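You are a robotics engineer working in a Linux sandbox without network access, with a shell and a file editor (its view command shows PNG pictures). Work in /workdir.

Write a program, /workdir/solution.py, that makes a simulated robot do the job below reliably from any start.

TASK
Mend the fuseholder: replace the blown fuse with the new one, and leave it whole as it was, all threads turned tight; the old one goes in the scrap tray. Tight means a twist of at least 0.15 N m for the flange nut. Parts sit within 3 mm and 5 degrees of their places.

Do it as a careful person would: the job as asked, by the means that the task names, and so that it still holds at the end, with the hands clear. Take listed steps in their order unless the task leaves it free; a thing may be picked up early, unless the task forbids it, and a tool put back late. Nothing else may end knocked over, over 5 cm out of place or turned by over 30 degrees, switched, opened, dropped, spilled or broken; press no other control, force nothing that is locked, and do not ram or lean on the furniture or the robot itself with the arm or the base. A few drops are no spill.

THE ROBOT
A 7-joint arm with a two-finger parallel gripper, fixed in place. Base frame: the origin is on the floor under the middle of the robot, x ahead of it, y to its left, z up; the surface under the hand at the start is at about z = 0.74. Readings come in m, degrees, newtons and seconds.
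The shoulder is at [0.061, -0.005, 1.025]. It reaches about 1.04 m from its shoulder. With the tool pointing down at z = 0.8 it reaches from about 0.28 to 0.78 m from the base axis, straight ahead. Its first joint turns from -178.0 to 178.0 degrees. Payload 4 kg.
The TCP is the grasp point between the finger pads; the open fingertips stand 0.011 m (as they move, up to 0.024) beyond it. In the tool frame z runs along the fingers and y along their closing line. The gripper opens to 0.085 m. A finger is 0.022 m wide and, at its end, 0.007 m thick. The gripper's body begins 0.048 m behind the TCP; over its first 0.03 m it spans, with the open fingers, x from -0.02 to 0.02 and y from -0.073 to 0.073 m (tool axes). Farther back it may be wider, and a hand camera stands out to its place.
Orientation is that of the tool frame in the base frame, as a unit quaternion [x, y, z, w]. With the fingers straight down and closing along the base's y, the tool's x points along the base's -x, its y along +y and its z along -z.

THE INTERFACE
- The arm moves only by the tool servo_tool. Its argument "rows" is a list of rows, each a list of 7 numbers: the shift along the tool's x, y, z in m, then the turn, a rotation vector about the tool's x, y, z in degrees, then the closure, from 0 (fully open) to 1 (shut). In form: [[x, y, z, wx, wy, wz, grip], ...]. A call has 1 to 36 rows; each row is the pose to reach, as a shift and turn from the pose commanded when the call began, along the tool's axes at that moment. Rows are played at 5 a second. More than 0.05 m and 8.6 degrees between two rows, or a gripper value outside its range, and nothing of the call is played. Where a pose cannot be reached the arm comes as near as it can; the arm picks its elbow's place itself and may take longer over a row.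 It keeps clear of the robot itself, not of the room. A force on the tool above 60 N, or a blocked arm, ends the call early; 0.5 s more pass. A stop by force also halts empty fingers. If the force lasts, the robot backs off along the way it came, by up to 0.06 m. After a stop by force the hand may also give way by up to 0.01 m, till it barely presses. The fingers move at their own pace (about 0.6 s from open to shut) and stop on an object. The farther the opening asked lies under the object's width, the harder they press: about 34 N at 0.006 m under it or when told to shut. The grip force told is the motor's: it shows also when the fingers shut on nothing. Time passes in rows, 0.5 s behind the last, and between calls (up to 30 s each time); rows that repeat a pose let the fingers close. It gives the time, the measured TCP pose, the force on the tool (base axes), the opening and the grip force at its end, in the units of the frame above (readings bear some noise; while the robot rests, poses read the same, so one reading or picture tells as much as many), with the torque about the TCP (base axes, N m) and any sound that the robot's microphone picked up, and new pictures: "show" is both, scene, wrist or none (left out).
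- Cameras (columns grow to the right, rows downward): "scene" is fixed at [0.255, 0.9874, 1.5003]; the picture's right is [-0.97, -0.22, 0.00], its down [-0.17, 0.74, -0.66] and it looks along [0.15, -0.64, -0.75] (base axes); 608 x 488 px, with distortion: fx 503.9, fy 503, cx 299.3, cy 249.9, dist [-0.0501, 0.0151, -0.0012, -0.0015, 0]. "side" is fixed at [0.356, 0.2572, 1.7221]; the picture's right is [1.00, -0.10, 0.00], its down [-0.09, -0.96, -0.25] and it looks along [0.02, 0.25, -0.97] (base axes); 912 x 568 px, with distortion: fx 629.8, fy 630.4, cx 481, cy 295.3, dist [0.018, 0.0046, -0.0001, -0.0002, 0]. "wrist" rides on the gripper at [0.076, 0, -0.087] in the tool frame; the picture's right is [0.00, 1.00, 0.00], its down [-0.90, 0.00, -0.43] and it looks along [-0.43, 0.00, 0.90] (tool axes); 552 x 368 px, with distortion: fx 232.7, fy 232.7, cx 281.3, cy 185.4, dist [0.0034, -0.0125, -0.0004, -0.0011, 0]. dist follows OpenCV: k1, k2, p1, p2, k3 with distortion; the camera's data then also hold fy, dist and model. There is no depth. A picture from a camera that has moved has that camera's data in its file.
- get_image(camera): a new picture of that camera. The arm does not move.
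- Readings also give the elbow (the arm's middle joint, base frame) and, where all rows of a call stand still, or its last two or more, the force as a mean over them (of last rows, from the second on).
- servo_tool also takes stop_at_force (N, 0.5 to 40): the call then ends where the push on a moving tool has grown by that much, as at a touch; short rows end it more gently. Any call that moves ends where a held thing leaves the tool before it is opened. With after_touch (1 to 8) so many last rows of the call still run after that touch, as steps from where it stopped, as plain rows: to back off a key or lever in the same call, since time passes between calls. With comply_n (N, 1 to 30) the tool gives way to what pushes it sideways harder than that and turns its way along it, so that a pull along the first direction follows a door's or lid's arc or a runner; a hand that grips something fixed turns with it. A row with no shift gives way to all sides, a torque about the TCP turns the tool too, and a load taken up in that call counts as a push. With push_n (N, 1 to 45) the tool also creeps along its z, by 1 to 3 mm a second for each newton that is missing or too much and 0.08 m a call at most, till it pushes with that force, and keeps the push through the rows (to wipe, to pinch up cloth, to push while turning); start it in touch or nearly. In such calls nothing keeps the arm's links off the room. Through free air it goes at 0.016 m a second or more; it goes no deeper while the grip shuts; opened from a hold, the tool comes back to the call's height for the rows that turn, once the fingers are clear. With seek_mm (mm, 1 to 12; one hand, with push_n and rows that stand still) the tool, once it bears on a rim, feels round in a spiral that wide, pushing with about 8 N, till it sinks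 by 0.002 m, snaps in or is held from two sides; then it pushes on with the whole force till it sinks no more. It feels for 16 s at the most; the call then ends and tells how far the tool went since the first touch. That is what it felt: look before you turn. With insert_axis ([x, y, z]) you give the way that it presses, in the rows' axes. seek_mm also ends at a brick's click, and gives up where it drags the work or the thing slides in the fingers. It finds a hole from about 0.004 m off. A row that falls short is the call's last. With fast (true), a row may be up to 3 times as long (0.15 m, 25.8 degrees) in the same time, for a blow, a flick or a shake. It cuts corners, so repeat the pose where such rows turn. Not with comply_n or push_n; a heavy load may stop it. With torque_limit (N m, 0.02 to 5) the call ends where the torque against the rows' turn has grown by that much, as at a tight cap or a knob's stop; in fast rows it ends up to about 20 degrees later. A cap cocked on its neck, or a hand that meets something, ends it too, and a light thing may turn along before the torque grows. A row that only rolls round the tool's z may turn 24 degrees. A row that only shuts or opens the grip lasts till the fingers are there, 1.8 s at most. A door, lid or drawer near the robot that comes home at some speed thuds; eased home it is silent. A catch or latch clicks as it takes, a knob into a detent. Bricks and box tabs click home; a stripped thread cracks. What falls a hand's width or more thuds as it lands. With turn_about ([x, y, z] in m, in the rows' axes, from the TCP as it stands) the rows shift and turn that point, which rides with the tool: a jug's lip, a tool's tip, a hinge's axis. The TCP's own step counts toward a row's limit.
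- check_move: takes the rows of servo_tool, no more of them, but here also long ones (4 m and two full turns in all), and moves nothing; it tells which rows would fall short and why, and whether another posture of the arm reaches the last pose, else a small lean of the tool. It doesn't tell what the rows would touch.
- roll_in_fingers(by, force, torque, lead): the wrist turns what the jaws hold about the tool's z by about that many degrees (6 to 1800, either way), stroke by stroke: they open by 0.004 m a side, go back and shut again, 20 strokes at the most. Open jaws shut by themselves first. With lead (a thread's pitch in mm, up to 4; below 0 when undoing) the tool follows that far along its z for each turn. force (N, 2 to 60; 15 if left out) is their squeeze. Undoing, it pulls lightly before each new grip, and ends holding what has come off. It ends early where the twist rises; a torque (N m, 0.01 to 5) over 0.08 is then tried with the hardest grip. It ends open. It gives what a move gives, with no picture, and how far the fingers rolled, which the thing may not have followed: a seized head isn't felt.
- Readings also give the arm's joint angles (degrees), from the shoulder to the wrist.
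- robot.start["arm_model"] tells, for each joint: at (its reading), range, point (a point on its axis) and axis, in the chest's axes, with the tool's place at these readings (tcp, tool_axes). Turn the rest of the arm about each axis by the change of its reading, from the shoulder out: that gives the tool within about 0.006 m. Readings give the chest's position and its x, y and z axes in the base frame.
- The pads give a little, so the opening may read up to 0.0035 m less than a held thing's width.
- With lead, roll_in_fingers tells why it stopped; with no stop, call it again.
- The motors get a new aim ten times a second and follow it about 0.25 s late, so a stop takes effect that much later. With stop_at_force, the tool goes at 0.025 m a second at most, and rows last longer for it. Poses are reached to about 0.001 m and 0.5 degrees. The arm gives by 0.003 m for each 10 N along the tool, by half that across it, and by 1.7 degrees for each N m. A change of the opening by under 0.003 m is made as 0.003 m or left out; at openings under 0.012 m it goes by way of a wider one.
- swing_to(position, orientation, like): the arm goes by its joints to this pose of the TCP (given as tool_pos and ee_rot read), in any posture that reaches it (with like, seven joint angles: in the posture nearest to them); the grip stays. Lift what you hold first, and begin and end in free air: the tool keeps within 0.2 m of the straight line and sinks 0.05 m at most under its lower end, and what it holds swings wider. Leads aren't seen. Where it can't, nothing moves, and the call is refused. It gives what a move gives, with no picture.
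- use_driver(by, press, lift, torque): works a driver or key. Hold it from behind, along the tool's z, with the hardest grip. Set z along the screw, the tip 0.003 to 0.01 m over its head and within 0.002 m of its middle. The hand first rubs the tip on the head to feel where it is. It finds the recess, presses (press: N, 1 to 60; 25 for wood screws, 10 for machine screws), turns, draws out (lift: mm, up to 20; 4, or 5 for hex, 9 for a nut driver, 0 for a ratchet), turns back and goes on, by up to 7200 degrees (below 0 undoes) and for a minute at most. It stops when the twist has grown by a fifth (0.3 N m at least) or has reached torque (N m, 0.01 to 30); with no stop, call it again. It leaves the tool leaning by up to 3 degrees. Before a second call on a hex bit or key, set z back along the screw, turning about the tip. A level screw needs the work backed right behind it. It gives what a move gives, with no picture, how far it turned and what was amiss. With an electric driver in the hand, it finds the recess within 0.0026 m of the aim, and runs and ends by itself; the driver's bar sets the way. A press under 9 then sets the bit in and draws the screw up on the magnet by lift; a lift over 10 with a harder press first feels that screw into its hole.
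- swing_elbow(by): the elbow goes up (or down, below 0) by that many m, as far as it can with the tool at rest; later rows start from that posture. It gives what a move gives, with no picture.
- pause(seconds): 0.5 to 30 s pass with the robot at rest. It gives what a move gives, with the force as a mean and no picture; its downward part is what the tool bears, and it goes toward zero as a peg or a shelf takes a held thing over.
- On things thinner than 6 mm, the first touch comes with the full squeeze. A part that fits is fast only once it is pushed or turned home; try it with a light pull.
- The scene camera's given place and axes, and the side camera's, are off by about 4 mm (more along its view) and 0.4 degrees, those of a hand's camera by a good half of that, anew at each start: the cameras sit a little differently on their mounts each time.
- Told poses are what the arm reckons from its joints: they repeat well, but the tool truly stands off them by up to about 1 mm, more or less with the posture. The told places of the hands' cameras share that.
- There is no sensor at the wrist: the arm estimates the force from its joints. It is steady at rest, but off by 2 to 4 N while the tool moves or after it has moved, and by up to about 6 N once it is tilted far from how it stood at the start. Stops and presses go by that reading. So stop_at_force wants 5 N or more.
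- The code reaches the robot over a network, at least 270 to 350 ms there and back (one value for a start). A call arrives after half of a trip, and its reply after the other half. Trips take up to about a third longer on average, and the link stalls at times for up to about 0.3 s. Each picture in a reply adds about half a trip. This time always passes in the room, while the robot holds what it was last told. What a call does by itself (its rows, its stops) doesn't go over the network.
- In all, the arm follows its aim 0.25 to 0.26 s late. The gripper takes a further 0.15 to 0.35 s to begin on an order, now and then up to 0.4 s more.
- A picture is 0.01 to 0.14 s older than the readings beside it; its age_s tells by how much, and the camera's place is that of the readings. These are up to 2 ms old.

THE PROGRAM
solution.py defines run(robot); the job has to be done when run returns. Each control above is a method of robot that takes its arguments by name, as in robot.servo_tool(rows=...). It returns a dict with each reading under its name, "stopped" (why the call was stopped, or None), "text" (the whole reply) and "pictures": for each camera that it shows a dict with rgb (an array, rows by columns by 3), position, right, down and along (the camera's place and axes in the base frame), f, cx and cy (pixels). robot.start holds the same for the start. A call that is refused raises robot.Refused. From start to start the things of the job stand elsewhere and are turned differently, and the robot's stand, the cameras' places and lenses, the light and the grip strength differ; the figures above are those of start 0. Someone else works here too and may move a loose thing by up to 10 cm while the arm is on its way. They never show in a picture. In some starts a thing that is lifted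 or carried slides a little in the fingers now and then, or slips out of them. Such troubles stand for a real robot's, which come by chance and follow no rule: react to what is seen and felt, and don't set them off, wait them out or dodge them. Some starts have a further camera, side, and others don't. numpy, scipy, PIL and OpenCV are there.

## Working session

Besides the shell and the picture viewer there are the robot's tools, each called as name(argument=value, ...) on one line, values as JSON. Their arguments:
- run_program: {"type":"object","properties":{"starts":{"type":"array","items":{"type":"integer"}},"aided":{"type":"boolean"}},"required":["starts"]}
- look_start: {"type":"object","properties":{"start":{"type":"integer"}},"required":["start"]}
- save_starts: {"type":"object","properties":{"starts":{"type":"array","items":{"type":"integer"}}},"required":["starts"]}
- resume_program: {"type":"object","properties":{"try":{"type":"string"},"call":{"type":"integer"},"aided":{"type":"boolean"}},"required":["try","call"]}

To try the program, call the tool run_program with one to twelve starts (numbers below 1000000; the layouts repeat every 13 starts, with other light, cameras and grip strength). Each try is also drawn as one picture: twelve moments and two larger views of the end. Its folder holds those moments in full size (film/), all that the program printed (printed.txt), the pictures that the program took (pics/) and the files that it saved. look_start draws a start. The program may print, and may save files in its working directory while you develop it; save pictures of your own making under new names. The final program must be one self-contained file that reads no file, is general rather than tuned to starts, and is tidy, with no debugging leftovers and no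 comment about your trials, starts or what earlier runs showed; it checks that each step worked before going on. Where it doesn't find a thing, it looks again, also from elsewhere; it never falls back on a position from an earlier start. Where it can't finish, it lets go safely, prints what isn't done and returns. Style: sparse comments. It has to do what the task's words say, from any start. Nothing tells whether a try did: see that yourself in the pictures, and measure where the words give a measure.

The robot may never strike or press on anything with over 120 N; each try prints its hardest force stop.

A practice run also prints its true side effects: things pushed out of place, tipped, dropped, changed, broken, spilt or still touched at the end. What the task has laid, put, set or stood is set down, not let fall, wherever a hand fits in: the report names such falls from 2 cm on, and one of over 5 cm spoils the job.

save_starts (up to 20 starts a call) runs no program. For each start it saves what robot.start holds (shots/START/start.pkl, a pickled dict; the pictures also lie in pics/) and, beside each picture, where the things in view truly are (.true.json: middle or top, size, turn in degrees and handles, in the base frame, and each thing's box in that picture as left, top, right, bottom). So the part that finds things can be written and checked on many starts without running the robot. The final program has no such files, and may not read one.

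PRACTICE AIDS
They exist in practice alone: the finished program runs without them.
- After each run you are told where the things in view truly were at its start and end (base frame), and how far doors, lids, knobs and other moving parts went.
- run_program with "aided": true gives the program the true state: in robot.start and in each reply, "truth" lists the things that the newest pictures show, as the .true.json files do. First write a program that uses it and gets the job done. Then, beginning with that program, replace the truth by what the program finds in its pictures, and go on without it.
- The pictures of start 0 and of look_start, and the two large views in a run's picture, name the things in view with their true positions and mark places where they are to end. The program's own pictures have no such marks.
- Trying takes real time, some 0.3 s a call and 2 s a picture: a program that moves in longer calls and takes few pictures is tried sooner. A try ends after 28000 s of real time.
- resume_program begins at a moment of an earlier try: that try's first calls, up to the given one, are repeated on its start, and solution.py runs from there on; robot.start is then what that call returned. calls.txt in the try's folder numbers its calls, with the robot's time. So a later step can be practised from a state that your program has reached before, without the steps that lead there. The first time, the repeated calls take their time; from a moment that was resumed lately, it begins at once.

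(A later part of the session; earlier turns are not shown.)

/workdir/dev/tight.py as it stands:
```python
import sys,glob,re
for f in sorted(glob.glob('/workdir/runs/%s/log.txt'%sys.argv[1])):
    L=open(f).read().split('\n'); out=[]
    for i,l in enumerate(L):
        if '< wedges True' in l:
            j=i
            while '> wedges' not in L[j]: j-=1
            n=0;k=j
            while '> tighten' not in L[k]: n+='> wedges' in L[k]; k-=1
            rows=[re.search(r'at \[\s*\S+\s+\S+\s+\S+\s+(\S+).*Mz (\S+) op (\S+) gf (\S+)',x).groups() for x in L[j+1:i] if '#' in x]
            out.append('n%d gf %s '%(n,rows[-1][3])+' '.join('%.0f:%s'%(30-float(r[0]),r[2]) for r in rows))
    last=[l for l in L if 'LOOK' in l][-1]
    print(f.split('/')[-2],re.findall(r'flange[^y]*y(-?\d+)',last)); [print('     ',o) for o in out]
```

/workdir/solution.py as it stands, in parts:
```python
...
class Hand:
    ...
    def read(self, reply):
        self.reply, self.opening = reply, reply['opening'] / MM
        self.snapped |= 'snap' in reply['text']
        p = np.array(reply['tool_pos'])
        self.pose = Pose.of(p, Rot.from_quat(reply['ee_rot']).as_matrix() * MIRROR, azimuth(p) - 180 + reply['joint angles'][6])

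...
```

```bash
cd /workdir && cat src/e_job.py; cat dev/build.py dev/tail.py
```

```text
LOW_GRIP = 53.8
THREAD = 36


class Job(Bench):
    def __init__(self, robot):
        super().__init__(robot)
        self.board = self.cover_top = None
        self.sights = []
        self.flats = {LEFT_NUT: 0, RIGHT_NUT: 0}    # how far each nut on its thread is from tight, in sixths of a turn

    def find_board(self, fixed):
        hand, centre = self.hand, np.array([0.4, 0.0, TABLE - TABLE_TOP * MM])
        score, board = max((search(view, BOARD, centre, 0.75) for view in fixed), key=lambda hit: hit[0])
        for bearing in (0, 45, 90, -45, -90):
            if score < FOUND:
                hand.swing(Pose(0.42 * heading(bearing) + 1.08 * Z, bearing - 30))
                score, board = search(hand.look(), BOARD, centre, 0.75)
        if score < FOUND:
            raise Trouble('the board is not in sight')
        return board

    def adopt(self, board):
        self.board = board
        self.holder = self.places[BOARD] = Pose(board.p, nearest(board.yaw, azimuth(board.p) - 90, 180))

    def refit(self, board):
        fitted, _ = fit(self.sights, board, (3, 3, 0.05, 1, 0.05, 0.05), (3, 2), self.hand.mount)
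        self.adopt(Pose([*fitted.p[:2], board.p[2]], fitted.yaw))

    def probe(self, u, height):
        """Height of the holder's top at u, by touch."""
        self.touch(self.holder.shifted(u, 0, height))
        top = self.hand.pose.p[2] - TIP * MM
        self.hand.rise(12)
        return top

    def survey(self):
        """Finds the board, and the wrist camera's true seat from several views of it."""
        hand, fixed, self.sights = self.hand, self.fixed_views(), []
        self.adopt(self.find_board(fixed))
        self.places[DRIVER] = self.sight(DRIVER, fixed)
        hand.jaws(SPAN)
        for v, w, turn in ((-150, 225, 0), (-50, 145, -90), (-40, 135, -180), (-20, 135, 0)):
            (hand.move if self.sights else hand.swing)(self.holder.shifted(0, v, w, turn))
            view = hand.look()
            if not self.sights:
                self.adopt(search(view, BOARD, self.board.p, 0.06)[1] or self.board)
            self.sights.append((view, BOARD.outline))
            board, share = fit(self.sights, self.board, (10, 10, 2, 4, 0.05, 0.05), mount=hand.mount)
            self.adopt(board)
        if share < 0.55:
            raise Trouble('the board does not match its pictures')
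        self.cover_top = self.probe(0, COVER_TOP)
        if abs(self.cover_top - self.holder.at(w=COVER_TOP)[2]) > 5 * MM:
            raise Trouble('the cover is not at the height that the pictures gave')
        self.refit(Pose([*board.p[:2], self.cover_top - COVER_TOP * MM], board.yaw))
        for part in (TRAY, NEW_FUSE):
            self.places[part] = self.sight(part, [view for view, _ in self.sights[:3]]) or self.sight(part, fixed)

    def take_cover_off(self):
        self.fetch(COVER)
        self.set_down(self.parking(COVER))
        self.hand.jaws(SPAN)
        for v, turn in ((-30, -90), (0, 0)):
            self.travel(self.holder.shifted(0, v, 85, turn))
            self.sights.append((self.hand.look(), np.vstack([BOARD.outline, BASE])))
        self.refit(self.board)

    def grip_height(self, flats):
        return np.interp(flats, (2, THREAD - 1), (LOW_GRIP, NUT_START + NUT.grip))

    def nut_grip(self, nut, turn):
        return self.holder.shifted(nut.seat[0], 0, self.grip_height(self.flats[nut]), turn).shifted(-nut.ahead)

    def reach_nut(self, nut, turn):
        grip = self.nut_grip(nut, turn)
        self.hand.jaws(NUT_GAP)
        self.travel(grip.raised(18))
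        if self.lower(grip, pace=4) and self.hand.pose.p[2] - grip.p[2] > 1.5 * MM:
            raise Trouble(f'the fingers did not get down beside the {nut.name}')

    def strokes(self, nut, way):
        """Turns the nut by three flats, one at a time; the fingers have no room for more beside the fuse."""
        heights = self.grip_height(self.flats[nut] + way * np.arange(4))
        steps, rises = [], heights - heights[0]
        for start, end in zip(rises, rises[1:]):
            steps += [(0, start, 0)] + [(way * turn, end, 0) for turn in (20, 40, 60, 60)]
            steps += [(way * turn, end, NUT_GAP) for turn in (60, 40, 20, 0, 0)]
        self.hand.twist(nut.ahead, steps)
        self.flats[nut] += 3 * way

    def comes_up(self):
        """Pulls lightly on the gripped nut and tells whether it follows."""
        hand = self.hand
        before = hand.pose.p[2]
        hand.rise(5)
        if hand.pose.p[2] - before > 3 * MM:
            return True
        hand.rise(-5)
        return False

    def unscrew(self, nut):
        hand = self.hand
        self.reach_nut(nut, -30)
        while self.flats[nut] < THREAD - 6:
            self.strokes(nut, 1)
        for _ in range(20):
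            hand.twist(nut.ahead, [(turn, 0, 0) for turn in (0, 20, 40, 60)])
            if abs(hand.opening - nut.width) > 2:
                raise Trouble(f'the {nut.name} is not between the fingers')
            if self.comes_up():
                del self.flats[nut]
                self.carried, hand.held, hand.hold = nut, nut, Pose(np.array([nut.ahead, 0, -nut.grip]) * MM)
                return hand.rise(8, pace=4)
            hand.twist(nut.ahead, [(turn, 0, NUT_GAP) for turn in (0, -20, -40, -60)])
        raise Trouble(f'the {nut.name} does not come off')

    def take_nut_off(self, nut):
        if nut in self.flats:
            self.unscrew(nut)
        else:
            self.fetch(nut)
        self.set_down(self.parking(nut))

    def scrap_old_fuse(self):
        self.locate(TRAY, 130)
        self.fetch(OLD_FUSE)
        tray = self.facing(self.locate(TRAY, 75)[1])
        spots = [tray.shifted(0, v, TRAY_FLOOR - TABLE_TOP, turn) for v in (0, -8, 8) for turn in (0, -15, 15)]
        self.set_down(max(spots, key=self.room))
        _, tray = self.locate(TRAY, 90)
        if np.any(np.abs(tray.local(self.places[OLD_FUSE].p)[:2]) > 18):
            raise Trouble('the blown fuse is not in the tray')

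    def fit_new_fuse(self):
        self.insert(NEW_FUSE, 6)
        self.leave(NEW_FUSE, NEW_FUSE.width + 13)
        self.hand.rise(HOVER)

    def start_nut(self, nut):
        hand = self.hand
        self.insert(nut, 2.5)
        hand.twist(nut.ahead, [(turn, -2.5, 0) for turn in (0, -20, -40, -60, -60)] + [(-60, 0, 0)])
        if self.comes_up():
            raise Trouble(f'the thread of the {nut.name} did not take')
        self.leave(nut, NUT_GAP)
        self.flats[nut] = THREAD - 1

    def wedges(self, nut):
        """Turns the nut by a flat and tells whether it wedged the squeezing fingers apart, their greatest twist."""
        hand, turned = self.hand, 0
        hand.jaws(0)
        square = min(hand.opening, nut.width + 0.2)
        while True:
            square = min(square, hand.opening)
            spread = hand.opening - square
            if abs(square - nut.width) > 2 or hand.pose.p[2] - hand.aim.p[2] > 2 * MM:
                raise Trouble(f'the {nut.name} is not well between the fingers')
            if spread > 0.75 and turned:
                return True
            if turned >= (75 if spread > 0.3 else 60):
                break
            step = 5 if spread > 0.3 else min(15, 60 - turned)
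            hand.twist(nut.ahead, [(-step, 0, 0)])
            turned += step
        hand.twist(nut.ahead, [(turn, 0, NUT_GAP) for turn in (0, 15, 30, 45, 60, 60)])
        return False

    def tighten(self, nut):
        hand = self.hand
        self.reach_nut(nut, 30)
        while self.flats[nut] > 6:
            self.strokes(nut, -1)
        self.flats[nut] = 0
        if not any(self.wedges(nut) for _ in range(15)):
            raise Trouble(f'the {nut.name} does not come tight')
        hand.jaws(NUT_GAP)
        hand.rise(25)
        if self.probe(nut.seat[0], NUT_TOP) > self.holder.at(w=NUT_TOP + 1.5)[2]:
            raise Trouble(f'the {nut.name} is stiff but not down')

    def put_cover_on(self):
        hand, above = self.hand, self.holder.shifted(w=COVER_TOP + TIP + 6)
        self.insert(COVER, 5.5)
        hand.snapped = False
        self.leave(COVER, COVER.width + 17)
        hand.rise(HOVER)
        hand.jaws(0)
        self.travel(above)
        for force in (28, 38):
            if not hand.snapped:
                hand.feel(above.raised(-30), force=force, pace=2)
                hand.move(above)
        if self.probe(0, COVER_TOP) > self.cover_top + (1.5 if hand.snapped else 0.4) * MM:
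            raise Trouble('the cover did not snap home')

    def attempt(self, step, *args):
        """Tries a step again and again, and tells whether it worked; the last round only clears up."""
        trouble = None
        for left in range(6, -1, -1):
            try:
                if trouble:
                    self.recover(trouble)
                if left:
                    step(*args)
                    return True
            except Trouble as new:
                trouble = new
                print('Trouble:', trouble)
        return False


def run(robot):
    job = Job(robot)
    steps = [('find the fuseholder', job.survey),
             ('take the cover off', job.take_cover_off),
             ('take the left nut off', job.take_nut_off, LEFT_NUT),
             ('take the right nut off', job.take_nut_off, RIGHT_NUT),
             ('put the blown fuse in the scrap tray', job.scrap_old_fuse),
             ('fit the new fuse', job.fit_new_fuse),
             ('start the left nut', job.start_nut, LEFT_NUT),
             ('tighten the left nut', job.tighten, LEFT_NUT),
             ('start the right nut', job.start_nut, RIGHT_NUT),
             ('tighten the right nut', job.tighten, RIGHT_NUT),
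             ('put the cover on', job.put_cover_on),
             ('lift the hand clear', job.hand.rise, 60)]
    while steps and job.attempt(*steps[0][1:]):
        steps.pop(0)
    print('Not done: ' + '; '.join(name for name, *_ in steps) if steps else 'The fuseholder is mended.')
import glob,sys,os
s='\n\n'.join(open(f).read() for f in sorted(glob.glob('/workdir/src/[a-z]_*.py')))
open('/workdir/dev/lib.py','w').write(s)
if len(sys.argv)>1:
    open('/workdir/solution.py','w').write(s+''.join('\n\n'+open(f).read() for f in sys.argv[1:] if f!='final'))
    if os.environ.get('RESUME'):
        t=open('/workdir/solution.py').read().replace('RESUME = None','RESUME = %r'%os.path.abspath(os.environ['RESUME'])); open('/workdir/solution.py','w').write(t)
# ---- development logging ----
RESUME = None
import pickle as _pk, traceback as _tb, time as _tm
np.set_printoptions(precision=1, suppress=True, linewidth=200)
_LOG = open('log.txt', 'w')
_S = dict(n=0, job=None, truth=None, loud=[])
def _log(*a, loud=False):
    j = _S['job']
    line = '%6.1f ' % (j.hand.reply['clock'] if j else 0) + ' '.join(str(x) for x in a)
    _LOG.write(line + '\n'); _LOG.flush()
    if loud: _S['loud'].append(line)
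_print = print
def print(*a):
    _log('PRINT', *a, loud=True)
def _rel(p):
    j = _S['job']
    if p is None: return None
    return (j.holder.inverse() @ p).vector() if j and j.holder else p.vector()
def _truth(reply):
    out = []
    for t in reply.get('truth') or []:
        if 'centre' in t and 'leaf' not in t['name'] and 'driver' not in t['name']:
            v = _rel(Pose([*t['centre'][:2], t['foot_top_z'][0]], t['yaw']))
            out.append('%s %s y%.0f t%s' % (t['name'][:7], v[:3], wrap(v[3], 180), t.get('tilt')))
    return ' | '.join(out)
_play = Hand.play
def _lplay(self, steps, pivot=None, **kw):
    try:
        return _play(self, steps, pivot, **kw)
    finally:
        r = self.reply
        skip = ('clock','tool_pos','ee_rot','contact_force','moment','opening','grip_force','joint angles','elbow','chest','joints allow','mean force', 'stopped in row')
        extra = ' | '.join(l for l in r['text'].split('\n') if not l.startswith(skip) and 'pic' not in l)[:200]
        _log('   #%d' % _S['calls'], len(steps), list(kw), 'at', _rel(self.pose), 'err', (self.pose.p - steps[-1][0].p) / MM, 'F', np.array(r['contact_force']), 'Mz', r['moment'][2], 'op %.1f' % self.opening, 'gf', r['grip_force'], 'el %.2f' % r['elbow'][2], 'J', '/'.join('%.0f' % r['joint angles'][k] for k in (0, 1, 2, 6)), (r['stopped'] or '').replace('the force on the tool changed by as much as was asked', 'F').replace('; the commanded pose is now the measured one', '')[:90], extra)
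Hand.play = _lplay
_look = Hand.look
def _llook(self):
    v = _look(self); _S['n'] += 1
    _pk.dump(dict(pic=v.picture, mount=self.mount.copy(), hand=self.pose.vector(), opening=self.opening, held=self.held and self.held.name, hold=self.hold and self.hold.vector(),
                  holder=_S['job'].holder and _S['job'].holder.vector(), truth=self.reply.get('truth')), open('v%03d.pkl' % _S['n'], 'wb'))
    _log('  LOOK', _S['n'], _truth(self.reply))
    if self.held and self.reply.get('truth'):
        b = self.thing()
        t = min((t for t in self.reply['truth'] if 'centre' in t), key=lambda t: np.linalg.norm(np.array(t['centre']) - b.at(w=self.held.size[2] / 2)))
        d = b.local(np.array(t['centre'])) - (0, 0, self.held.size[2] / 2)
        _log('  HOLD', self.held.name, 'true-believed', d, 'tilt', t.get('tilt'), loud=np.abs(d).max() > 2.2 or t.get('tilt', 0) > 2)
    return v
Hand.look = _llook
_let = Hand.let_go
def _llet(self, gap):
    _log('  LETGO', self.held.name, _rel(self.thing()))
    _let(self, gap)
Hand.let_go = _llet
_fit = fit
def fit(sights, start, *a, **kw):
    pose, share = _fit(sights, start, *a, **kw)
    _log('  fit', len(sights), 'from', _rel(start), 'to', _rel(pose), 'share %.2f' % share)
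    return pose, share
def _wrap(name, loud=False):
    f = getattr(Job, name)
    def g(self, *a, **kw):
        _S['job'] = self
        _log('>', name, *[_KEY.get(x, x.name) if isinstance(x, Part) else x for x in a if not isinstance(x, (Pose, list, View))], loud=name in ('seek', 'drag', 'turn_over'))
        try:
            r = f(self, *a, **kw)
        except Trouble as e:
            if not getattr(e, 'told', 0): _log('! ', name, type(e).__name__, e, loud=True)
            e.told = 1
            raise
        _log('<', name, *[_rel(x) if isinstance(x, Pose) else _KEY.get(x, x.name) if isinstance(x, Part) else x for x in (r if isinstance(r, tuple) else [r])], loud=loud or name == 'seek')
        return r
    setattr(Job, name, g)
for _n in 'survey take_cover_off take_nut_off scrap_old_fuse fit_new_fuse start_nut tighten put_cover_on sight probe locate seek spot grasp set_down insert comes_up check_hold recover drag turn_over wedges hemmed_in fetch'.split():
    if hasattr(Job, _n): _wrap(_n)
_PARTS = {k: p for k, p in globals().items() if isinstance(p, Part)}
_KEY = {p: k for k, p in _PARTS.items()}
class _P(_pk.Pickler):
    def persistent_id(self, o):
        if isinstance(o, Part): return _KEY.get(o, 'NUT')
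        if o is _S['robot']: return 'robot'
        if isinstance(o, type) and o.__name__ in ('Pose', 'View', 'Hand'): return 'class ' + o.__name__
class _U(_pk.Unpickler):
    def persistent_load(self, k):
        return _S['robot'] if k == 'robot' else globals()[k[6:]] if k.startswith('class ') else _PARTS[k]
class _Count:
    def __init__(self, r): self.r, self.start, self.Refused = r, r.start, r.Refused
    def __getattr__(self, k):
        f = getattr(self.r, k)
        def g(**kw):
            out = f(**kw); _S['calls'] += 1; return out
        return g
_S.update(calls=0, done=[], depth=0)
def _step(name):
    f = getattr(Job, name)
    def g(self, *a):
        if (name, a) in _S['done'] and _S.get('skip'): return
        _S['skip'] = False
        sights = [(v.picture, v.clear > .5, m) for v, m in self.sights] if name == 'take_cover_off' else []
        _P(open('state_%03d_%s.pkl' % (_S['calls'], name), 'wb')).dump((dict(self.__dict__, sights=sights), _S['done'], _S['calls'], _S['n'], list(self.robot.start['pictures'])))
        f(self, *a); _S['done'].append((name, a))
    g.__name__ = name
    setattr(Job, name, g)
for _n in 'survey take_cover_off take_nut_off scrap_old_fuse fit_new_fuse start_nut tighten put_cover_on'.split(): _step(_n)
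_init = Job.__init__
def _rinit(self, robot):
    _S['job'] = None
    if not RESUME: return _init(self, robot)
    d, _S['done'], _S['calls'], _S['n'], cams = _U(open(RESUME, 'rb')).load()
    self.__dict__.update(d); _S['skip'] = True; _S['job'] = self
    robot.start = dict(robot.start, pictures={c: None for c in cams})
    sights, self.sights = self.sights, []
    for pic, clear, m in sights:
        v = View(pic, self.hand.mount); v.clear = np.float32(clear); self.sights.append((v, m))
Job.__init__ = _rinit
_run = run
def run(robot):
    t0 = _tm.process_time()
    try:
        _S['robot'] = _Count(robot)
        _run(_S['robot'])
    except Exception:
        _print('CRASH', _tb.format_exc()[-100:]); _LOG.write(_tb.format_exc())
    j = _S['job']
    _log('END holder', j.holder.vector(), 'mount', j.hand.mount, 'cpu %.0f' % (_tm.process_time() - t0), loud=True)
    open('loud.txt', 'w').write('\n'.join(_S['loud']) + '\n')
    _print(sum('PRINT Trouble' in l for l in _S['loud']), 'troubles,', sum('> seek' in l for l in _S['loud']), 'seeks;', ([l for l in _S['loud'] if 'PRINT' in l] or [''])[-1][13:70])
```

```bash
cd /workdir && python dev/build.py dev/tail.py && python -c "import ast;ast.parse(open('solution.py').read())" && wc -l solution.py && cp -r src dev/src_037
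```

```text
1179 solution.py
```

run_program(starts=[140,149,150,151,152,153,154,155,156,157,158,159], aided=true)

```text
start 140: the program ran to its end; ended at 942 s after 324 calls; force stops 0; side effects: none; picture: runs/037_start140/film.png
truly, at the start (base frame, m): new fuse middle [0.286, 0.652, 0.747], turned -158.0 degrees; flange nut middle [0.484, 0.555, 0.784], turned -45.0 degrees; flange nut middle [0.527, 0.512, 0.784], turned -45.0 degrees; amber cover middle [0.506, 0.534, 0.783], turned -45.0 degrees; blown fuse middle [0.506, 0.534, 0.781], turned -45.0 degrees; scrap tray top [0.664, 0.33, 0.744], turned -33.0 degrees
truly, at the end (base frame, m): new fuse middle [0.506, 0.534, 0.781], turned 135.0 degrees; flange nut middle [0.484, 0.555, 0.784], turned -1.0 degrees; flange nut middle [0.527, 0.512, 0.784], turned -2.0 degrees; amber cover middle [0.506, 0.534, 0.783], turned -45.0 degrees; blown fuse middle [0.658, 0.326, 0.751], turned -33.0 degrees; scrap tray top [0.664, 0.33, 0.744], turned -33.0 degrees; nut driver middle [0.732, 0.442, 0.807], turned -45.0 degrees; scrap tray middle [0.664, 0.33, 0.751], turned -33.0 degrees; leaflet middle [0.706, 0.754, 0.873], turned -62.0 degrees
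0 troubles, 0 seeks; The fuseholder is mended.

start 149: the program ran to its end; ended at 906 s after 318 calls; force stops 0; side effects: none; picture: runs/037_start149/film.png
truly, at the start (base frame, m): new fuse middle [0.375, -0.208, 0.747], turned -63.0 degrees; flange nut middle [0.585, -0.1, 0.784], turned -90.0 degrees; flange nut middle [0.585, -0.161, 0.784], turned -90.0 degrees; amber cover middle [0.585, -0.13, 0.783], turned -90.0 degrees; blown fuse middle [0.585, -0.13, 0.781], turned -90.0 degrees; scrap tray top [0.453, -0.367, 0.744], turned -105.0 degrees; scrap tray middle [0.453, -0.367, 0.751], turned -105.0 degrees; nut driver middle [0.68, -0.355, 0.807], turned -90.0 degrees; leaflet middle [0.755, -0.067, 0.873], turned -88.0 degrees
truly, at the end (base frame, m): new fuse middle [0.585, -0.13, 0.781], turned -90.0 degrees; flange nut middle [0.585, -0.1, 0.784], turned -45.0 degrees; flange nut middle [0.585, -0.161, 0.784], turned -54.0 degrees; amber cover middle [0.585, -0.13, 0.783], turned -90.0 degrees; blown fuse middle [0.454, -0.366, 0.751], turned -104.0 degrees; scrap tray top [0.453, -0.367, 0.744], turned -105.0 degrees; leaflet middle [0.755, -0.067, 0.873], turned -88.0 degrees; nut driver middle [0.68, -0.355, 0.807], turned -90.0 degrees; scrap tray middle [0.453, -0.367, 0.751], turned -105.0 degrees
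0 troubles, 0 seeks; The fuseholder is mended.

start 150: the program ran to its end; ended at 906 s after 320 calls; force stops 0; side effects: none; picture: runs/037_start150/film.png
truly, at the start (base frame, m): new fuse middle [0.421, 0.626, 0.747], turned 4.0 degrees; flange nut middle [0.449, 0.449, 0.784], turned -45.0 degrees; flange nut middle [0.492, 0.406, 0.784], turned -45.0 degrees; amber cover middle [0.47, 0.428, 0.783], turned -45.0 degrees; blown fuse middle [0.47, 0.428, 0.781], turned -45.0 degrees; scrap tray top [0.607, 0.2, 0.744], turned -40.0 degrees; scrap tray middle [0.607, 0.2, 0.751], turned -40.0 degrees; nut driver middle [0.697, 0.336, 0.807], turned -45.0 degrees
truly, at the end (base frame, m): new fuse middle [0.471, 0.428, 0.781], turned -45.0 degrees; flange nut middle [0.449, 0.449, 0.784], turned 1.0 degrees; flange nut middle [0.492, 0.406, 0.784], turned 0.0 degrees; amber cover middle [0.47, 0.428, 0.783], turned -45.0 degrees; blown fuse middle [0.605, 0.202, 0.751], turned -40.0 degrees; scrap tray top [0.607, 0.2, 0.744], turned -40.0 degrees; nut driver middle [0.697, 0.336, 0.807], turned -45.0 degrees; scrap tray middle [0.607, 0.2, 0.751], turned -40.0 degrees; leaflet middle [0.759, 0.536, 0.873], turned -32.0 degrees
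0 troubles, 0 seeks; The fuseholder is mended.

start 151: the program ran to its end; ended at 941 s after 333 calls; force stops 0; side effects: none; picture: runs/037_start151/film.png
truly, at the start (base frame, m): new fuse middle [0.371, 0.348, 0.747], turned -23.0 degrees; flange nut middle [0.585, 0.1, 0.784], turned -90.0 degrees; flange nut middle [0.585, 0.039, 0.784], turned -90.0 degrees; amber cover middle [0.585, 0.07, 0.783], turned -90.0 degrees; blown fuse middle [0.585, 0.07, 0.781], turned -90.0 degrees; scrap tray top [0.558, -0.17, 0.744], turned -99.0 degrees; nut driver middle [0.68, -0.155, 0.807], turned -90.0 degrees; scrap tray middle [0.558, -0.17, 0.751], turned -99.0 degrees; leaflet middle [0.792, 0.185, 0.873], turned -71.0 degrees
truly, at the end (base frame, m): new fuse middle [0.585, 0.07, 0.781], turned -90.0 degrees; flange nut middle [0.585, 0.101, 0.784], turned -46.0 degrees; flange nut middle [0.585, 0.039, 0.784], turned -48.0 degrees; amber cover middle [0.585, 0.07, 0.783], turned -90.0 degrees; blown fuse middle [0.551, -0.168, 0.751], turned -115.0 degrees; scrap tray top [0.558, -0.17, 0.744], turned -99.0 degrees; leaflet middle [0.792, 0.185, 0.873], turned -71.0 degrees; nut driver middle [0.68, -0.155, 0.807], turned -90.0 degrees; scrap tray middle [0.558, -0.17, 0.751], turned -99.0 degrees
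0 troubles, 1 seeks; The fuseholder is mended.

start 152: the program ran to its end; ended at 974 s after 340 calls; force stops 0; side effects: none; picture: runs/037_start152/film.png
truly, at the start (base frame, m): new fuse middle [0.231, 0.511, 0.747], turned 32.0 degrees; flange nut middle [0.378, 0.52, 0.784], turned -45.0 degrees; flange nut middle [0.421, 0.477, 0.784], turned -45.0 degrees; amber cover middle [0.4, 0.498, 0.783], turned -45.0 degrees; blown fuse middle [0.4, 0.498, 0.781], turned -45.0 degrees; scrap tray top [0.538, 0.3, 0.744], turned -22.0 degrees; scrap tray middle [0.538, 0.3, 0.751], turned -22.0 degrees; nut driver middle [0.626, 0.406, 0.807], turned -45.0 degrees
truly, at the end (base frame, m): new fuse middle [0.4, 0.498, 0.781], turned -45.0 degrees; flange nut middle [0.378, 0.52, 0.784], turned 0.0 degrees; flange nut middle [0.421, 0.477, 0.784], turned -2.0 degrees; amber cover middle [0.4, 0.498, 0.783], turned -45.0 degrees; blown fuse middle [0.539, 0.3, 0.751], turned -22.0 degrees; scrap tray top [0.538, 0.3, 0.744], turned -22.0 degrees; nut driver middle [0.626, 0.406, 0.807], turned -45.0 degrees; scrap tray middle [0.538, 0.3, 0.751], turned -22.0 degrees; leaflet middle [0.689, 0.635, 0.873], turned -33.0 degrees
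1 troubles, 1 seeks; The fuseholder is mended.

start 153: the program ran to its end; ended at 970 s after 320 calls; force stops 0; side effects: none; picture: runs/037_start153/film.png
truly, at the start (base frame, m): new fuse middle [0.286, 0.652, 0.747], turned -158.0 degrees; flange nut middle [0.484, 0.555, 0.784], turned -45.0 degrees; flange nut middle [0.527, 0.512, 0.784], turned -45.0 degrees; amber cover middle [0.506, 0.534, 0.783], turned -45.0 degrees; blown fuse middle [0.506, 0.534, 0.781], turned -45.0 degrees; scrap tray top [0.664, 0.33, 0.744], turned -33.0 degrees
truly, at the end (base frame, m): new fuse middle [0.506, 0.534, 0.781], turned 135.0 degrees; flange nut middle [0.484, 0.555, 0.784], turned -5.0 degrees; flange nut middle [0.527, 0.512, 0.784], turned -5.0 degrees; amber cover middle [0.506, 0.534, 0.783], turned -45.0 degrees; blown fuse middle [0.659, 0.322, 0.751], turned -48.0 degrees; scrap tray top [0.662, 0.328, 0.744], turned -33.0 degrees; nut driver middle [0.732, 0.442, 0.807], turned -45.0 degrees; leaflet middle [0.706, 0.754, 0.873], turned -62.0 degrees; scrap tray middle [0.662, 0.328, 0.751], turned -33.0 degrees
0 troubles, 0 seeks; The fuseholder is mended.

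start 154: the program ran to its end; ended at 900 s after 319 calls; force stops 0; side effects: none; picture: runs/037_start154/film.png
truly, at the start (base frame, m): new fuse middle [0.393, 0.008, 0.747], turned 77.0 degrees; flange nut middle [0.585, 0.0, 0.784], turned -90.0 degrees; flange nut middle [0.585, -0.061, 0.784], turned -90.0 degrees; amber cover middle [0.585, -0.03, 0.783], turned -90.0 degrees; blown fuse middle [0.585, -0.03, 0.781], turned -90.0 degrees; scrap tray top [0.489, -0.25, 0.744], turned -84.0 degrees; leaflet middle [0.794, 0.098, 0.873], turned -70.0 degrees
truly, at the end (base frame, m): new fuse middle [0.585, -0.03, 0.781], turned 90.0 degrees; flange nut middle [0.585, 0.001, 0.784], turned -45.0 degrees; flange nut middle [0.585, -0.061, 0.784], turned -46.0 degrees; amber cover middle [0.585, -0.03, 0.783], turned -90.0 degrees; blown fuse middle [0.489, -0.251, 0.751], turned -84.0 degrees; scrap tray top [0.49, -0.251, 0.744], turned -84.0 degrees; leaflet middle [0.794, 0.098, 0.873], turned -70.0 degrees; nut driver middle [0.68, -0.255, 0.807], turned -90.0 degrees; scrap tray middle [0.49, -0.251, 0.751], turned -84.0 degrees
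0 troubles, 0 seeks; The fuseholder is mended.

start 155: the program ran to its end; ended at 956 s after 318 calls; force stops 0; side effects: none; picture: runs/037_start155/film.png
truly, at the start (base frame, m): new fuse middle [0.46, 0.289, 0.747], turned -93.0 degrees; flange nut middle [0.59, 0.449, 0.784], turned -45.0 degrees; flange nut middle [0.633, 0.406, 0.784], turned -45.0 degrees; amber cover middle [0.612, 0.428, 0.783], turned -45.0 degrees; blown fuse middle [0.612, 0.428, 0.781], turned -45.0 degrees; scrap tray top [0.688, 0.163, 0.744], turned -37.0 degrees
truly, at the end (base frame, m): new fuse middle [0.612, 0.428, 0.781], turned -45.0 degrees; flange nut middle [0.59, 0.449, 0.784], turned -1.0 degrees; flange nut middle [0.633, 0.406, 0.784], turned 0.0 degrees; amber cover middle [0.612, 0.428, 0.783], turned -45.0 degrees; blown fuse middle [0.686, 0.164, 0.751], turned -37.0 degrees; scrap tray top [0.69, 0.163, 0.744], turned -37.0 degrees; nut driver middle [0.838, 0.336, 0.807], turned -45.0 degrees; leaflet middle [0.739, 0.674, 0.873], turned -49.0 degrees; scrap tray middle [0.69, 0.163, 0.751], turned -37.0 degrees
0 troubles, 0 seeks; The fuseholder is mended.

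start 156: the program ran to its end; ended at 943 s after 332 calls; force stops 0; side effects: none; picture: runs/037_start156/film.png
truly, at the start (base frame, m): new fuse middle [0.316, 0.624, 0.747], turned -154.0 degrees; flange nut middle [0.413, 0.485, 0.784], turned -45.0 degrees; flange nut middle [0.457, 0.441, 0.784], turned -45.0 degrees; amber cover middle [0.435, 0.463, 0.783], turned -45.0 degrees; blown fuse middle [0.435, 0.463, 0.781], turned -45.0 degrees; scrap tray top [0.588, 0.244, 0.744], turned -36.0 degrees; scrap tray middle [0.588, 0.244, 0.751], turned -36.0 degrees
truly, at the end (base frame, m): new fuse middle [0.435, 0.463, 0.781], turned 135.0 degrees; flange nut middle [0.413, 0.485, 0.784], turned 0.0 degrees; flange nut middle [0.457, 0.441, 0.784], turned -1.0 degrees; amber cover middle [0.435, 0.463, 0.783], turned -45.0 degrees; blown fuse middle [0.586, 0.245, 0.751], turned -36.0 degrees; scrap tray top [0.588, 0.244, 0.744], turned -36.0 degrees; nut driver middle [0.661, 0.371, 0.807], turned -45.0 degrees; scrap tray middle [0.588, 0.244, 0.751], turned -36.0 degrees; leaflet middle [0.684, 0.691, 0.873], turned -60.0 degrees
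1 troubles, 0 seeks; The fuseholder is mended.

start 157: the program ran to its end; ended at 996 s after 341 calls; force stops 0; side effects: none; picture: runs/037_start157/film.png
truly, at the start (base frame, m): new fuse middle [0.329, 0.654, 0.747], turned -35.0 degrees; flange nut middle [0.519, 0.449, 0.784], turned -45.0 degrees; flange nut middle [0.563, 0.406, 0.784], turned -45.0 degrees; amber cover middle [0.541, 0.428, 0.783], turned -45.0 degrees; blown fuse middle [0.541, 0.428, 0.781], turned -45.0 degrees; scrap tray top [0.67, 0.22, 0.744], turned -29.0 degrees; scrap tray middle [0.67, 0.22, 0.751], turned -29.0 degrees; nut driver middle [0.767, 0.336, 0.807], turned -45.0 degrees
truly, at the end (base frame, m): new fuse middle [0.54, 0.427, 0.781], turned -45.0 degrees; flange nut middle [0.519, 0.449, 0.784], turned 0.0 degrees; flange nut middle [0.563, 0.406, 0.784], turned -1.0 degrees; amber cover middle [0.541, 0.428, 0.783], turned -45.0 degrees; blown fuse middle [0.67, 0.22, 0.751], turned -28.0 degrees; scrap tray top [0.671, 0.221, 0.744], turned -29.0 degrees; nut driver middle [0.767, 0.336, 0.807], turned -45.0 degrees; leaflet middle [0.68, 0.666, 0.873], turned -53.0 degrees; scrap tray middle [0.671, 0.221, 0.751], turned -29.0 degrees
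1 troubles, 1 seeks; The fuseholder is mended.

start 158: the program ran to its end; ended at 961 s after 317 calls; force stops 0; side effects: none; picture: runs/037_start158/film.png
truly, at the start (base frame, m): new fuse middle [0.315, 0.581, 0.747], turned -103.0 degrees; flange nut middle [0.555, 0.485, 0.784], turned -45.0 degrees; flange nut middle [0.598, 0.441, 0.784], turned -45.0 degrees; amber cover middle [0.576, 0.463, 0.783], turned -45.0 degrees; blown fuse middle [0.576, 0.463, 0.781], turned -45.0 degrees; scrap tray top [0.685, 0.251, 0.744], turned -35.0 degrees
truly, at the end (base frame, m): new fuse middle [0.577, 0.463, 0.781], turned -45.0 degrees; flange nut middle [0.555, 0.485, 0.784], turned 0.0 degrees; flange nut middle [0.598, 0.441, 0.784], turned -1.0 degrees; amber cover middle [0.576, 0.463, 0.783], turned -45.0 degrees; blown fuse middle [0.683, 0.252, 0.751], turned -35.0 degrees; scrap tray top [0.686, 0.251, 0.744], turned -35.0 degrees; nut driver middle [0.803, 0.371, 0.807], turned -45.0 degrees; scrap tray middle [0.686, 0.251, 0.751], turned -35.0 degrees; leaflet middle [0.795, 0.643, 0.873], turned -33.0 degrees
0 troubles, 0 seeks; The fuseholder is mended.

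start 159: the program ran to its end; ended at 952 s after 333 calls; force stops 0; side effects: none; picture: runs/037_start159/film.png
truly, at the start (base frame, m): new fuse middle [0.295, 0.297, 0.747], turned 86.0 degrees; flange nut middle [0.519, 0.379, 0.784], turned -45.0 degrees; flange nut middle [0.563, 0.335, 0.784], turned -45.0 degrees; amber cover middle [0.541, 0.357, 0.783], turned -45.0 degrees; blown fuse middle [0.541, 0.357, 0.781], turned -45.0 degrees; scrap tray top [0.685, 0.186, 0.744], turned -43.0 degrees
truly, at the end (base frame, m): new fuse middle [0.541, 0.357, 0.781], turned 135.0 degrees; flange nut middle [0.519, 0.379, 0.784], turned -2.0 degrees; flange nut middle [0.563, 0.335, 0.784], turned -2.0 degrees; amber cover middle [0.541, 0.357, 0.783], turned -45.0 degrees; blown fuse middle [0.678, 0.182, 0.751], turned -29.0 degrees; scrap tray top [0.686, 0.186, 0.744], turned -44.0 degrees; nut driver middle [0.767, 0.265, 0.807], turned -45.0 degrees; scrap tray middle [0.686, 0.186, 0.751], turned -44.0 degrees; leaflet middle [0.815, 0.518, 0.873], turned -52.0 degrees
0 troubles, 1 seeks; The fuseholder is mended.
```

```bash
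cd /workdir; for s in 151 152 156 157 159; do echo == $s; cut -c1-170 runs/037_start$s/loud.txt; done; python dev/tight.py '037*' | tail -30
```

```text
== 151
 869.7 > seek COVER
 894.6 < seek COVER [  67.4 -170.1  -15.   178.1    0.     0. ]
 941.1 PRINT The fuseholder is mended.
 941.1 END holder [584.6  70.3 754.6 -90.    0.    0. ] mount [ 0.5 -1.4  3.1 -0.1  0.1 -0. ] cpu 12
== 152
 672.7 !  grasp Trouble the right nut was not gripped squarely
 672.7 PRINT Trouble: the right nut was not gripped squarely
 680.3 > seek RIGHT_NUT
 706.0 < seek RIGHT_NUT [  88.3 -209.7  -15.    45.1    0.     0. ]
 973.4 PRINT The fuseholder is mended.
 973.4 END holder [399.4 497.8 754.6 -45.1   0.    0. ] mount [-2.3 -2.2  0.3  0.   0.2  0.1] cpu 42
== 156
 490.6 !  insert Dropped the left nut slipped out
 490.6 PRINT Trouble: the left nut slipped out
 942.9 PRINT The fuseholder is mended.
 942.9 END holder [435.2 462.7 754.7 -45.1   0.    0. ] mount [-0.3  1.1 -2.8  0.1  0.1 -0.1] cpu 12
== 157
 687.0 !  grasp Trouble the right nut was not gripped squarely
 687.0 PRINT Trouble: the right nut was not gripped squarely
 695.0 > seek RIGHT_NUT
 721.2 < seek RIGHT_NUT [ 120.4 -216.3  -15.    44.7    0.     0. ]
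 996.2 PRINT The fuseholder is mended.
 996.2 END holder [540.6 428.  754.6 -44.7   0.    0. ] mount [0.2 1.1 0.3 0.3 0.1 0.2] cpu 44
== 159
 878.3 > seek COVER
 904.0 < seek COVER [  -8.5 -230.8  -15.   182.2    0.     0. ]
 951.4 PRINT The fuseholder is mended.
 951.4 END holder [541.5 356.6 755.4 -45.1   0.    0. ] mount [ 0.9  1.5  0.7  0.1 -0.1 -0.3] cpu 10
037_start150 ['46', '45']
      n6 gf 29.2 -0:10.0 14:10.4 19:10.4 24:10.9
      n6 gf 28.8 0:10.0 15:10.4 20:10.4 25:10.9
037_start151 ['44', '42']
      n6 gf 34.3 -0:9.9 15:10.4 20:10.4 24:10.9
      n6 gf 34.1 -0:9.9 15:10.4 20:10.4 24:10.4 30:10.9
037_start152 ['45', '43']
      n6 gf 31.7 0:10.0 15:10.4 19:10.4 24:10.9
      n6 gf 31.5 0:10.0 15:10.4 20:10.4 25:10.9
037_start153 ['40', '40']
      n6 gf 39.7 0:10.0 15:10.4 20:10.4 25:10.4 30:10.9
      n6 gf 39.9 -0:10.0 14:10.4 19:10.4 24:10.4 30:10.9
037_start154 ['45', '44']
      n6 gf 30.1 0:10.0 15:10.4 20:10.4 25:10.8
      n6 gf 29.5 -0:10.0 15:10.4 19:10.4 24:10.8
037_start155 ['44', '45']
      n6 gf 33.9 0:9.9 15:10.4 20:10.4 24:10.7
      n6 gf 33.5 0:9.9 15:10.4 20:10.4 25:10.7
037_start156 ['45', '44']
      n6 gf 30.8 0:10.0 15:10.4 20:10.4 25:10.8
      n6 gf 30.3 0:10.0 15:10.4 20:10.4 25:10.8
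037_start157 ['45', '44']
      n6 gf 32.1 0:10.0 15:10.4 20:10.4 24:10.8
      n6 gf 31.6 -0:10.0 14:10.4 20:10.4 24:10.8
037_start158 ['45', '44']
      n6 gf 29.5 -0:10.1 14:10.3 30:11.3
      n6 gf 29.5 0:10.1 15:10.3 30:11.3
037_start159 ['43', '43']
      n6 gf 34.5 -0:10.1 15:10.5 20:10.5 25:10.9
      n6 gf 34.1 -0:10.1 15:10.5 20:10.5 25:10.9
```

```bash
cd /workdir && cat dev/lg.sh; grep -n -B14 -A8 "not gripped squarely" runs/037_start152/log.txt | cut -c1-220 | head -40
```

```text
#!/bin/bash
# lg.sh run from-pattern lines [nth]
awk -v p="$2" -v n="${4:-1}" '$0~p{c++} c>=n' /workdir/runs/$1/log.txt | head -${3:-40} | sed -e 's/the force on the tool changed.*/F/; s/stop_at_force/f/; s/| scrap t[^|]*//; s/  */ /g; s/\[ /[/g' | cut -c1-${W:-190}
395- 662.8 > locate RIGHT_NUT 74.0
396- 666.2    #228 13 [] at [ 165.1 -180.3   59.6   -0.1   -0.    -0.4] err [-0.1 -0.3  0.6] F [-0.2 -0.3  2. ] Mz -0.01 op 21.9 gf 0.0 el 1.37 J 28/34/-14/85  
397- 667.2    #229 1 ['show'] at [ 165.1 -180.4   59.5   -0.1   -0.1   -0.3] err [-0.2 -0.3  0.5] F [-0.1 -0.2  2. ] Mz 0.01 op 21.9 gf 0.0 el 1.37 J 28/34/-14/85  
398- 667.2   LOOK 15 new fus [ 0.3  0.6 19.4] y0 t0 | flange  [-30.8   0.6  23.4] y45 t0 | flange  [ 158.9 -180.2  -14.6] y30 t0 | amber c [  19.6 -140.1  -14.6] y0 t0 | blown f [238.6 -40.8 -10.6] y23 t0 | scrap t [237.
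399- 667.2 > spot RIGHT_NUT [ 160. -180.  -15.] 0.03 0.35
400- 667.2   fit 1 from [ 158.7 -180.4  -15.    45.1    0.     0. ] to [ 158.6 -180.6  -15.    45.1   -0.    -0. ] share 0.80
401- 667.2 < spot RIGHT_NUT [ 158.6 -180.6  -15.    45.1    0.     0. ]
402- 667.2 < locate RIGHT_NUT [ 158.6 -180.6  -15.     0.     0.     0. ]
403- 667.2 > hemmed_in RIGHT_NUT RIGHT_NUT
404- 667.2 < hemmed_in False
405- 667.2 > grasp RIGHT_NUT
406- 668.5    #230 1 [] at [ 163.6 -181.    59.6   -0.1    0.2    0.2] err [-0.3 -0.3  0.6] F [ 0.5 -0.5  1.8] Mz 0.07 op 21.9 gf 0.0 el 1.38 J 28/34/-14/85  
407- 671.3    #231 10 ['stop_at_force'] at [ 163.7 -181.5   13.5    0.     0.1   -0. ] err [-0.5 -0.7 -0.5] F [0.7 2.2 1.2] Mz 0.04 op 21.9 gf 0.1 el 1.35 J 29/40/-12/83  
408- 672.7    #232 1 [] at [ 163.4 -181.    13.9    0.     0.1   -0. ] err [-0.4 -0.2 -0.1] F [0.8 2.2 1.2] Mz 0.04 op 0.0 gf 25.6 el 1.35 J 29/40/-12/83  
409: 672.7 !  grasp Trouble the right nut was not gripped squarely
410: 672.7 PRINT Trouble: the right nut was not gripped squarely
411: 672.7 > recover the right nut was not gripped squarely
412- 674.1    #233 1 [] at [ 163.4 -181.    13.9    0.     0.1   -0. ] err [-0.4 -0.2 -0.1] F [0.8 2.3 1.2] Mz 0.05 op 6.0 gf 0.1 el 1.35 J 29/40/-12/83  
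413- 675.7    #234 4 [] at [ 163.7 -181.3   44.1    0.     0.     0.1] err [-0.4 -0.6  0.1] F [-0.5  0.9 -1.4] Mz -0.19 op 6.0 gf 0.0 el 1.37 J 28/36/-14/84  
414- 676.9 < recover None
415- 676.9 > start_nut RIGHT_NUT
416- 676.9 > insert RIGHT_NUT 2.5
417- 676.9 > fetch RIGHT_NUT
418- 678.3    #236 1 [] at [ 163.7 -181.2   43.8    0.     0.1   -0. ] err [-0.4 -0.5 -0.2] F [-0.5  0.9 -1.6] Mz -0.19 op 21.9 gf 0.0 el 1.37 J 28/36/-14/84  
419- 678.3 > locate RIGHT_NUT 74.0
```

```bash
cd /workdir && grep -n -B14 -A22 "Dropped the left" runs/037_start156/log.txt | cut -c1-200 | head -48
```

```text
287- 481.1 < spot LEFT_NUT [-139.2 -140.6  -15.    45.1    0.     0. ]
288- 481.1 < locate LEFT_NUT [-139.2 -140.6  -15.     0.     0.     0. ]
289- 481.1 > hemmed_in LEFT_NUT LEFT_NUT
290- 481.1 < hemmed_in False
291- 481.1 > grasp LEFT_NUT
292- 482.3    #159 1 [] at [-143.6 -140.7   58.9    0.1    0.1   -0.3] err [ 0.3 -0.4 -0.1] F [ 1.   0.3 -0.8] Mz 0.01 op 22.0 gf 0.0 el 1.28 J 40/53/-52/28  
293- 485.1    #160 10 ['stop_at_force'] at [-144.1 -140.9   13.6    0.2   -0.2    0.3] err [-0.1 -0.2 -0.4] F [ 2.4 -1.1 -0.3] Mz 0.05 op 22.0 gf 0.1 el 1.26 J 42/56/-48/25  
294- 486.5    #161 1 [] at [-144.  -140.9   13.5    0.2   -0.2    0.3] err [-0.1 -0.3 -0.5] F [ 2.4 -1.2 -0.3] Mz 0.05 op 10.0 gf 31.0 el 1.26 J 42/56/-48/25  
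295- 486.5 < grasp None
296- 488.1    #162 4 [] at [-143.6 -140.6   29.2    0.2   -0.2    0.3] err [ 0.4 -0.3  0.2] F [ 1.9  0.5 -2. ] Mz -0.17 op 10.0 gf 31.4 el 1.27 J 41/55/-49/26  
297- 488.1 > check_hold
298- 488.1 < check_hold None
299- 488.1 < fetch None
300- 490.6    #163 16 [] at [-85.1 -65.8  45.8  16.1  -0.3  -0.1] err [-80.1  -9.4 -26.1] F [ 0.9 -0.4 -1.6] Mz -0.06 op 0.0 gf 25.1 el 1.24 J 34/60/-54/54 stopped in row 9: the held thing left the to
301: 490.6 !  insert Dropped the left nut slipped out
302- 490.6 PRINT Trouble: the left nut slipped out
303- 490.6 > recover the left nut slipped out
304- 492.1    #164 1 [] at [-85.2 -66.   45.5  16.   -0.4  -0. ] err [-0.2  0.  -0.3] F [ 0.8 -0.1 -1.6] Mz -0.07 op 6.0 gf 0.1 el 1.24 J 34/60/-54/54  
305- 493.6    #165 4 [] at [-84.6 -66.2  76.1  16.   -0.4  -0. ] err [ 0.1 -0.6  0.3] F [-0.1 -1.5 -1.5] Mz -0.09 op 6.0 gf 0.0 el 1.26 J 33/57/-56/56  
306- 496.1 < recover None
307- 496.1 > start_nut LEFT_NUT
308- 496.1 > insert LEFT_NUT 2.5
309- 496.1 > fetch LEFT_NUT
310- 497.5    #167 1 [] at [-84.9 -66.   75.7  16.   -0.4  -0. ] err [ 0.  -0.2 -0.1] F [ 1.1  0.4 -1.3] Mz -0.02 op 22.0 gf 0.0 el 1.32 J 52/45/-15/80  
311- 497.5 > locate LEFT_NUT 74.0
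312- 498.5    #168 1 [] at [-85.3 -65.6  58.9  16.   -0.4  -0. ] err [ 0.2  0.2 -0.1] F [1.4 0.4 0.1] Mz 0.1 op 22.0 gf 0.0 el 1.31 J 52/47/-15/80  
313- 499.5    #169 1 ['show'] at [-85.2 -65.7  58.9  16.   -0.4  -0. ] err [ 0.2  0.1 -0.1] F [1.3 0.3 0. ] Mz 0.1 op 22.0 gf 0.1 el 1.31 J 52/47/-15/80  
314- 499.5   LOOK 14 new fus [-0.3  0.1 19.3] y0 t0 | flange  [-95.6 -82.9 -14.7] y42 t0 | flange  [ 137.9 -140.3  -14.7] y30 t0 | amber c [  -1.4 -139.9  -14.7] y0 t0 | blown f [260.7 -46.7 -10.7] y9
315- 499.5 > spot LEFT_NUT [-80.4 -64.5 -15. ] 0.03 0.35
316- 499.5   fit 1 from [-95.6 -82.4 -15.   45.1   0.    0. ] to [-95.7 -82.7 -15.   45.1  -0.   -0. ] share 0.78
317- 499.5   fit 1 from [-96.9 -82.8 -15.   45.1   0.    0. ] to [-96.2 -82.7 -15.   45.1  -0.   -0. ] share 0.57
318- 499.5 < spot LEFT_NUT [-95.7 -82.7 -15.   45.1   0.    0. ]
319- 502.4    #170 3 [] at [-100.3  -84.5   58.6   16.1    0.3    0.3] err [-0.2 -0.5 -0.4] F [ 1.7 -2.1  0.6] Mz 0.05 op 22.0 gf 0.0 el 1.32 J 54/45/-14/78  
320- 503.4    #171 1 ['show'] at [-100.3  -84.7   58.5   16.     0.3    0.2] err [-0.3 -0.6 -0.5] F [ 1.7 -2.1  0.5] Mz 0.03 op 22.0 gf 0.0 el 1.32 J 54/45/-14/78  
321- 503.4   LOOK 15 new fus [-0.3  0.1 19.3] y0 t0 | flange  [-95.6 -82.9 -14.7] y42 t0 | flange  [ 137.9 -140.3  -14.7] y30 t0 | amber c [  -1.4 -139.9  -14.7] y0 t0 | blown f [260.7 -46.7 -10.7] y9
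322- 503.4 > spot LEFT_NUT [-95.7 -82.7 -15. ] 0.03 0.35
323- 503.4   fit 1 from [-95.3 -83.1 -15.   45.1   0.    0. ] to [-95.7 -82.8 -15.   45.1  -0.   -0. ] share 0.78
```

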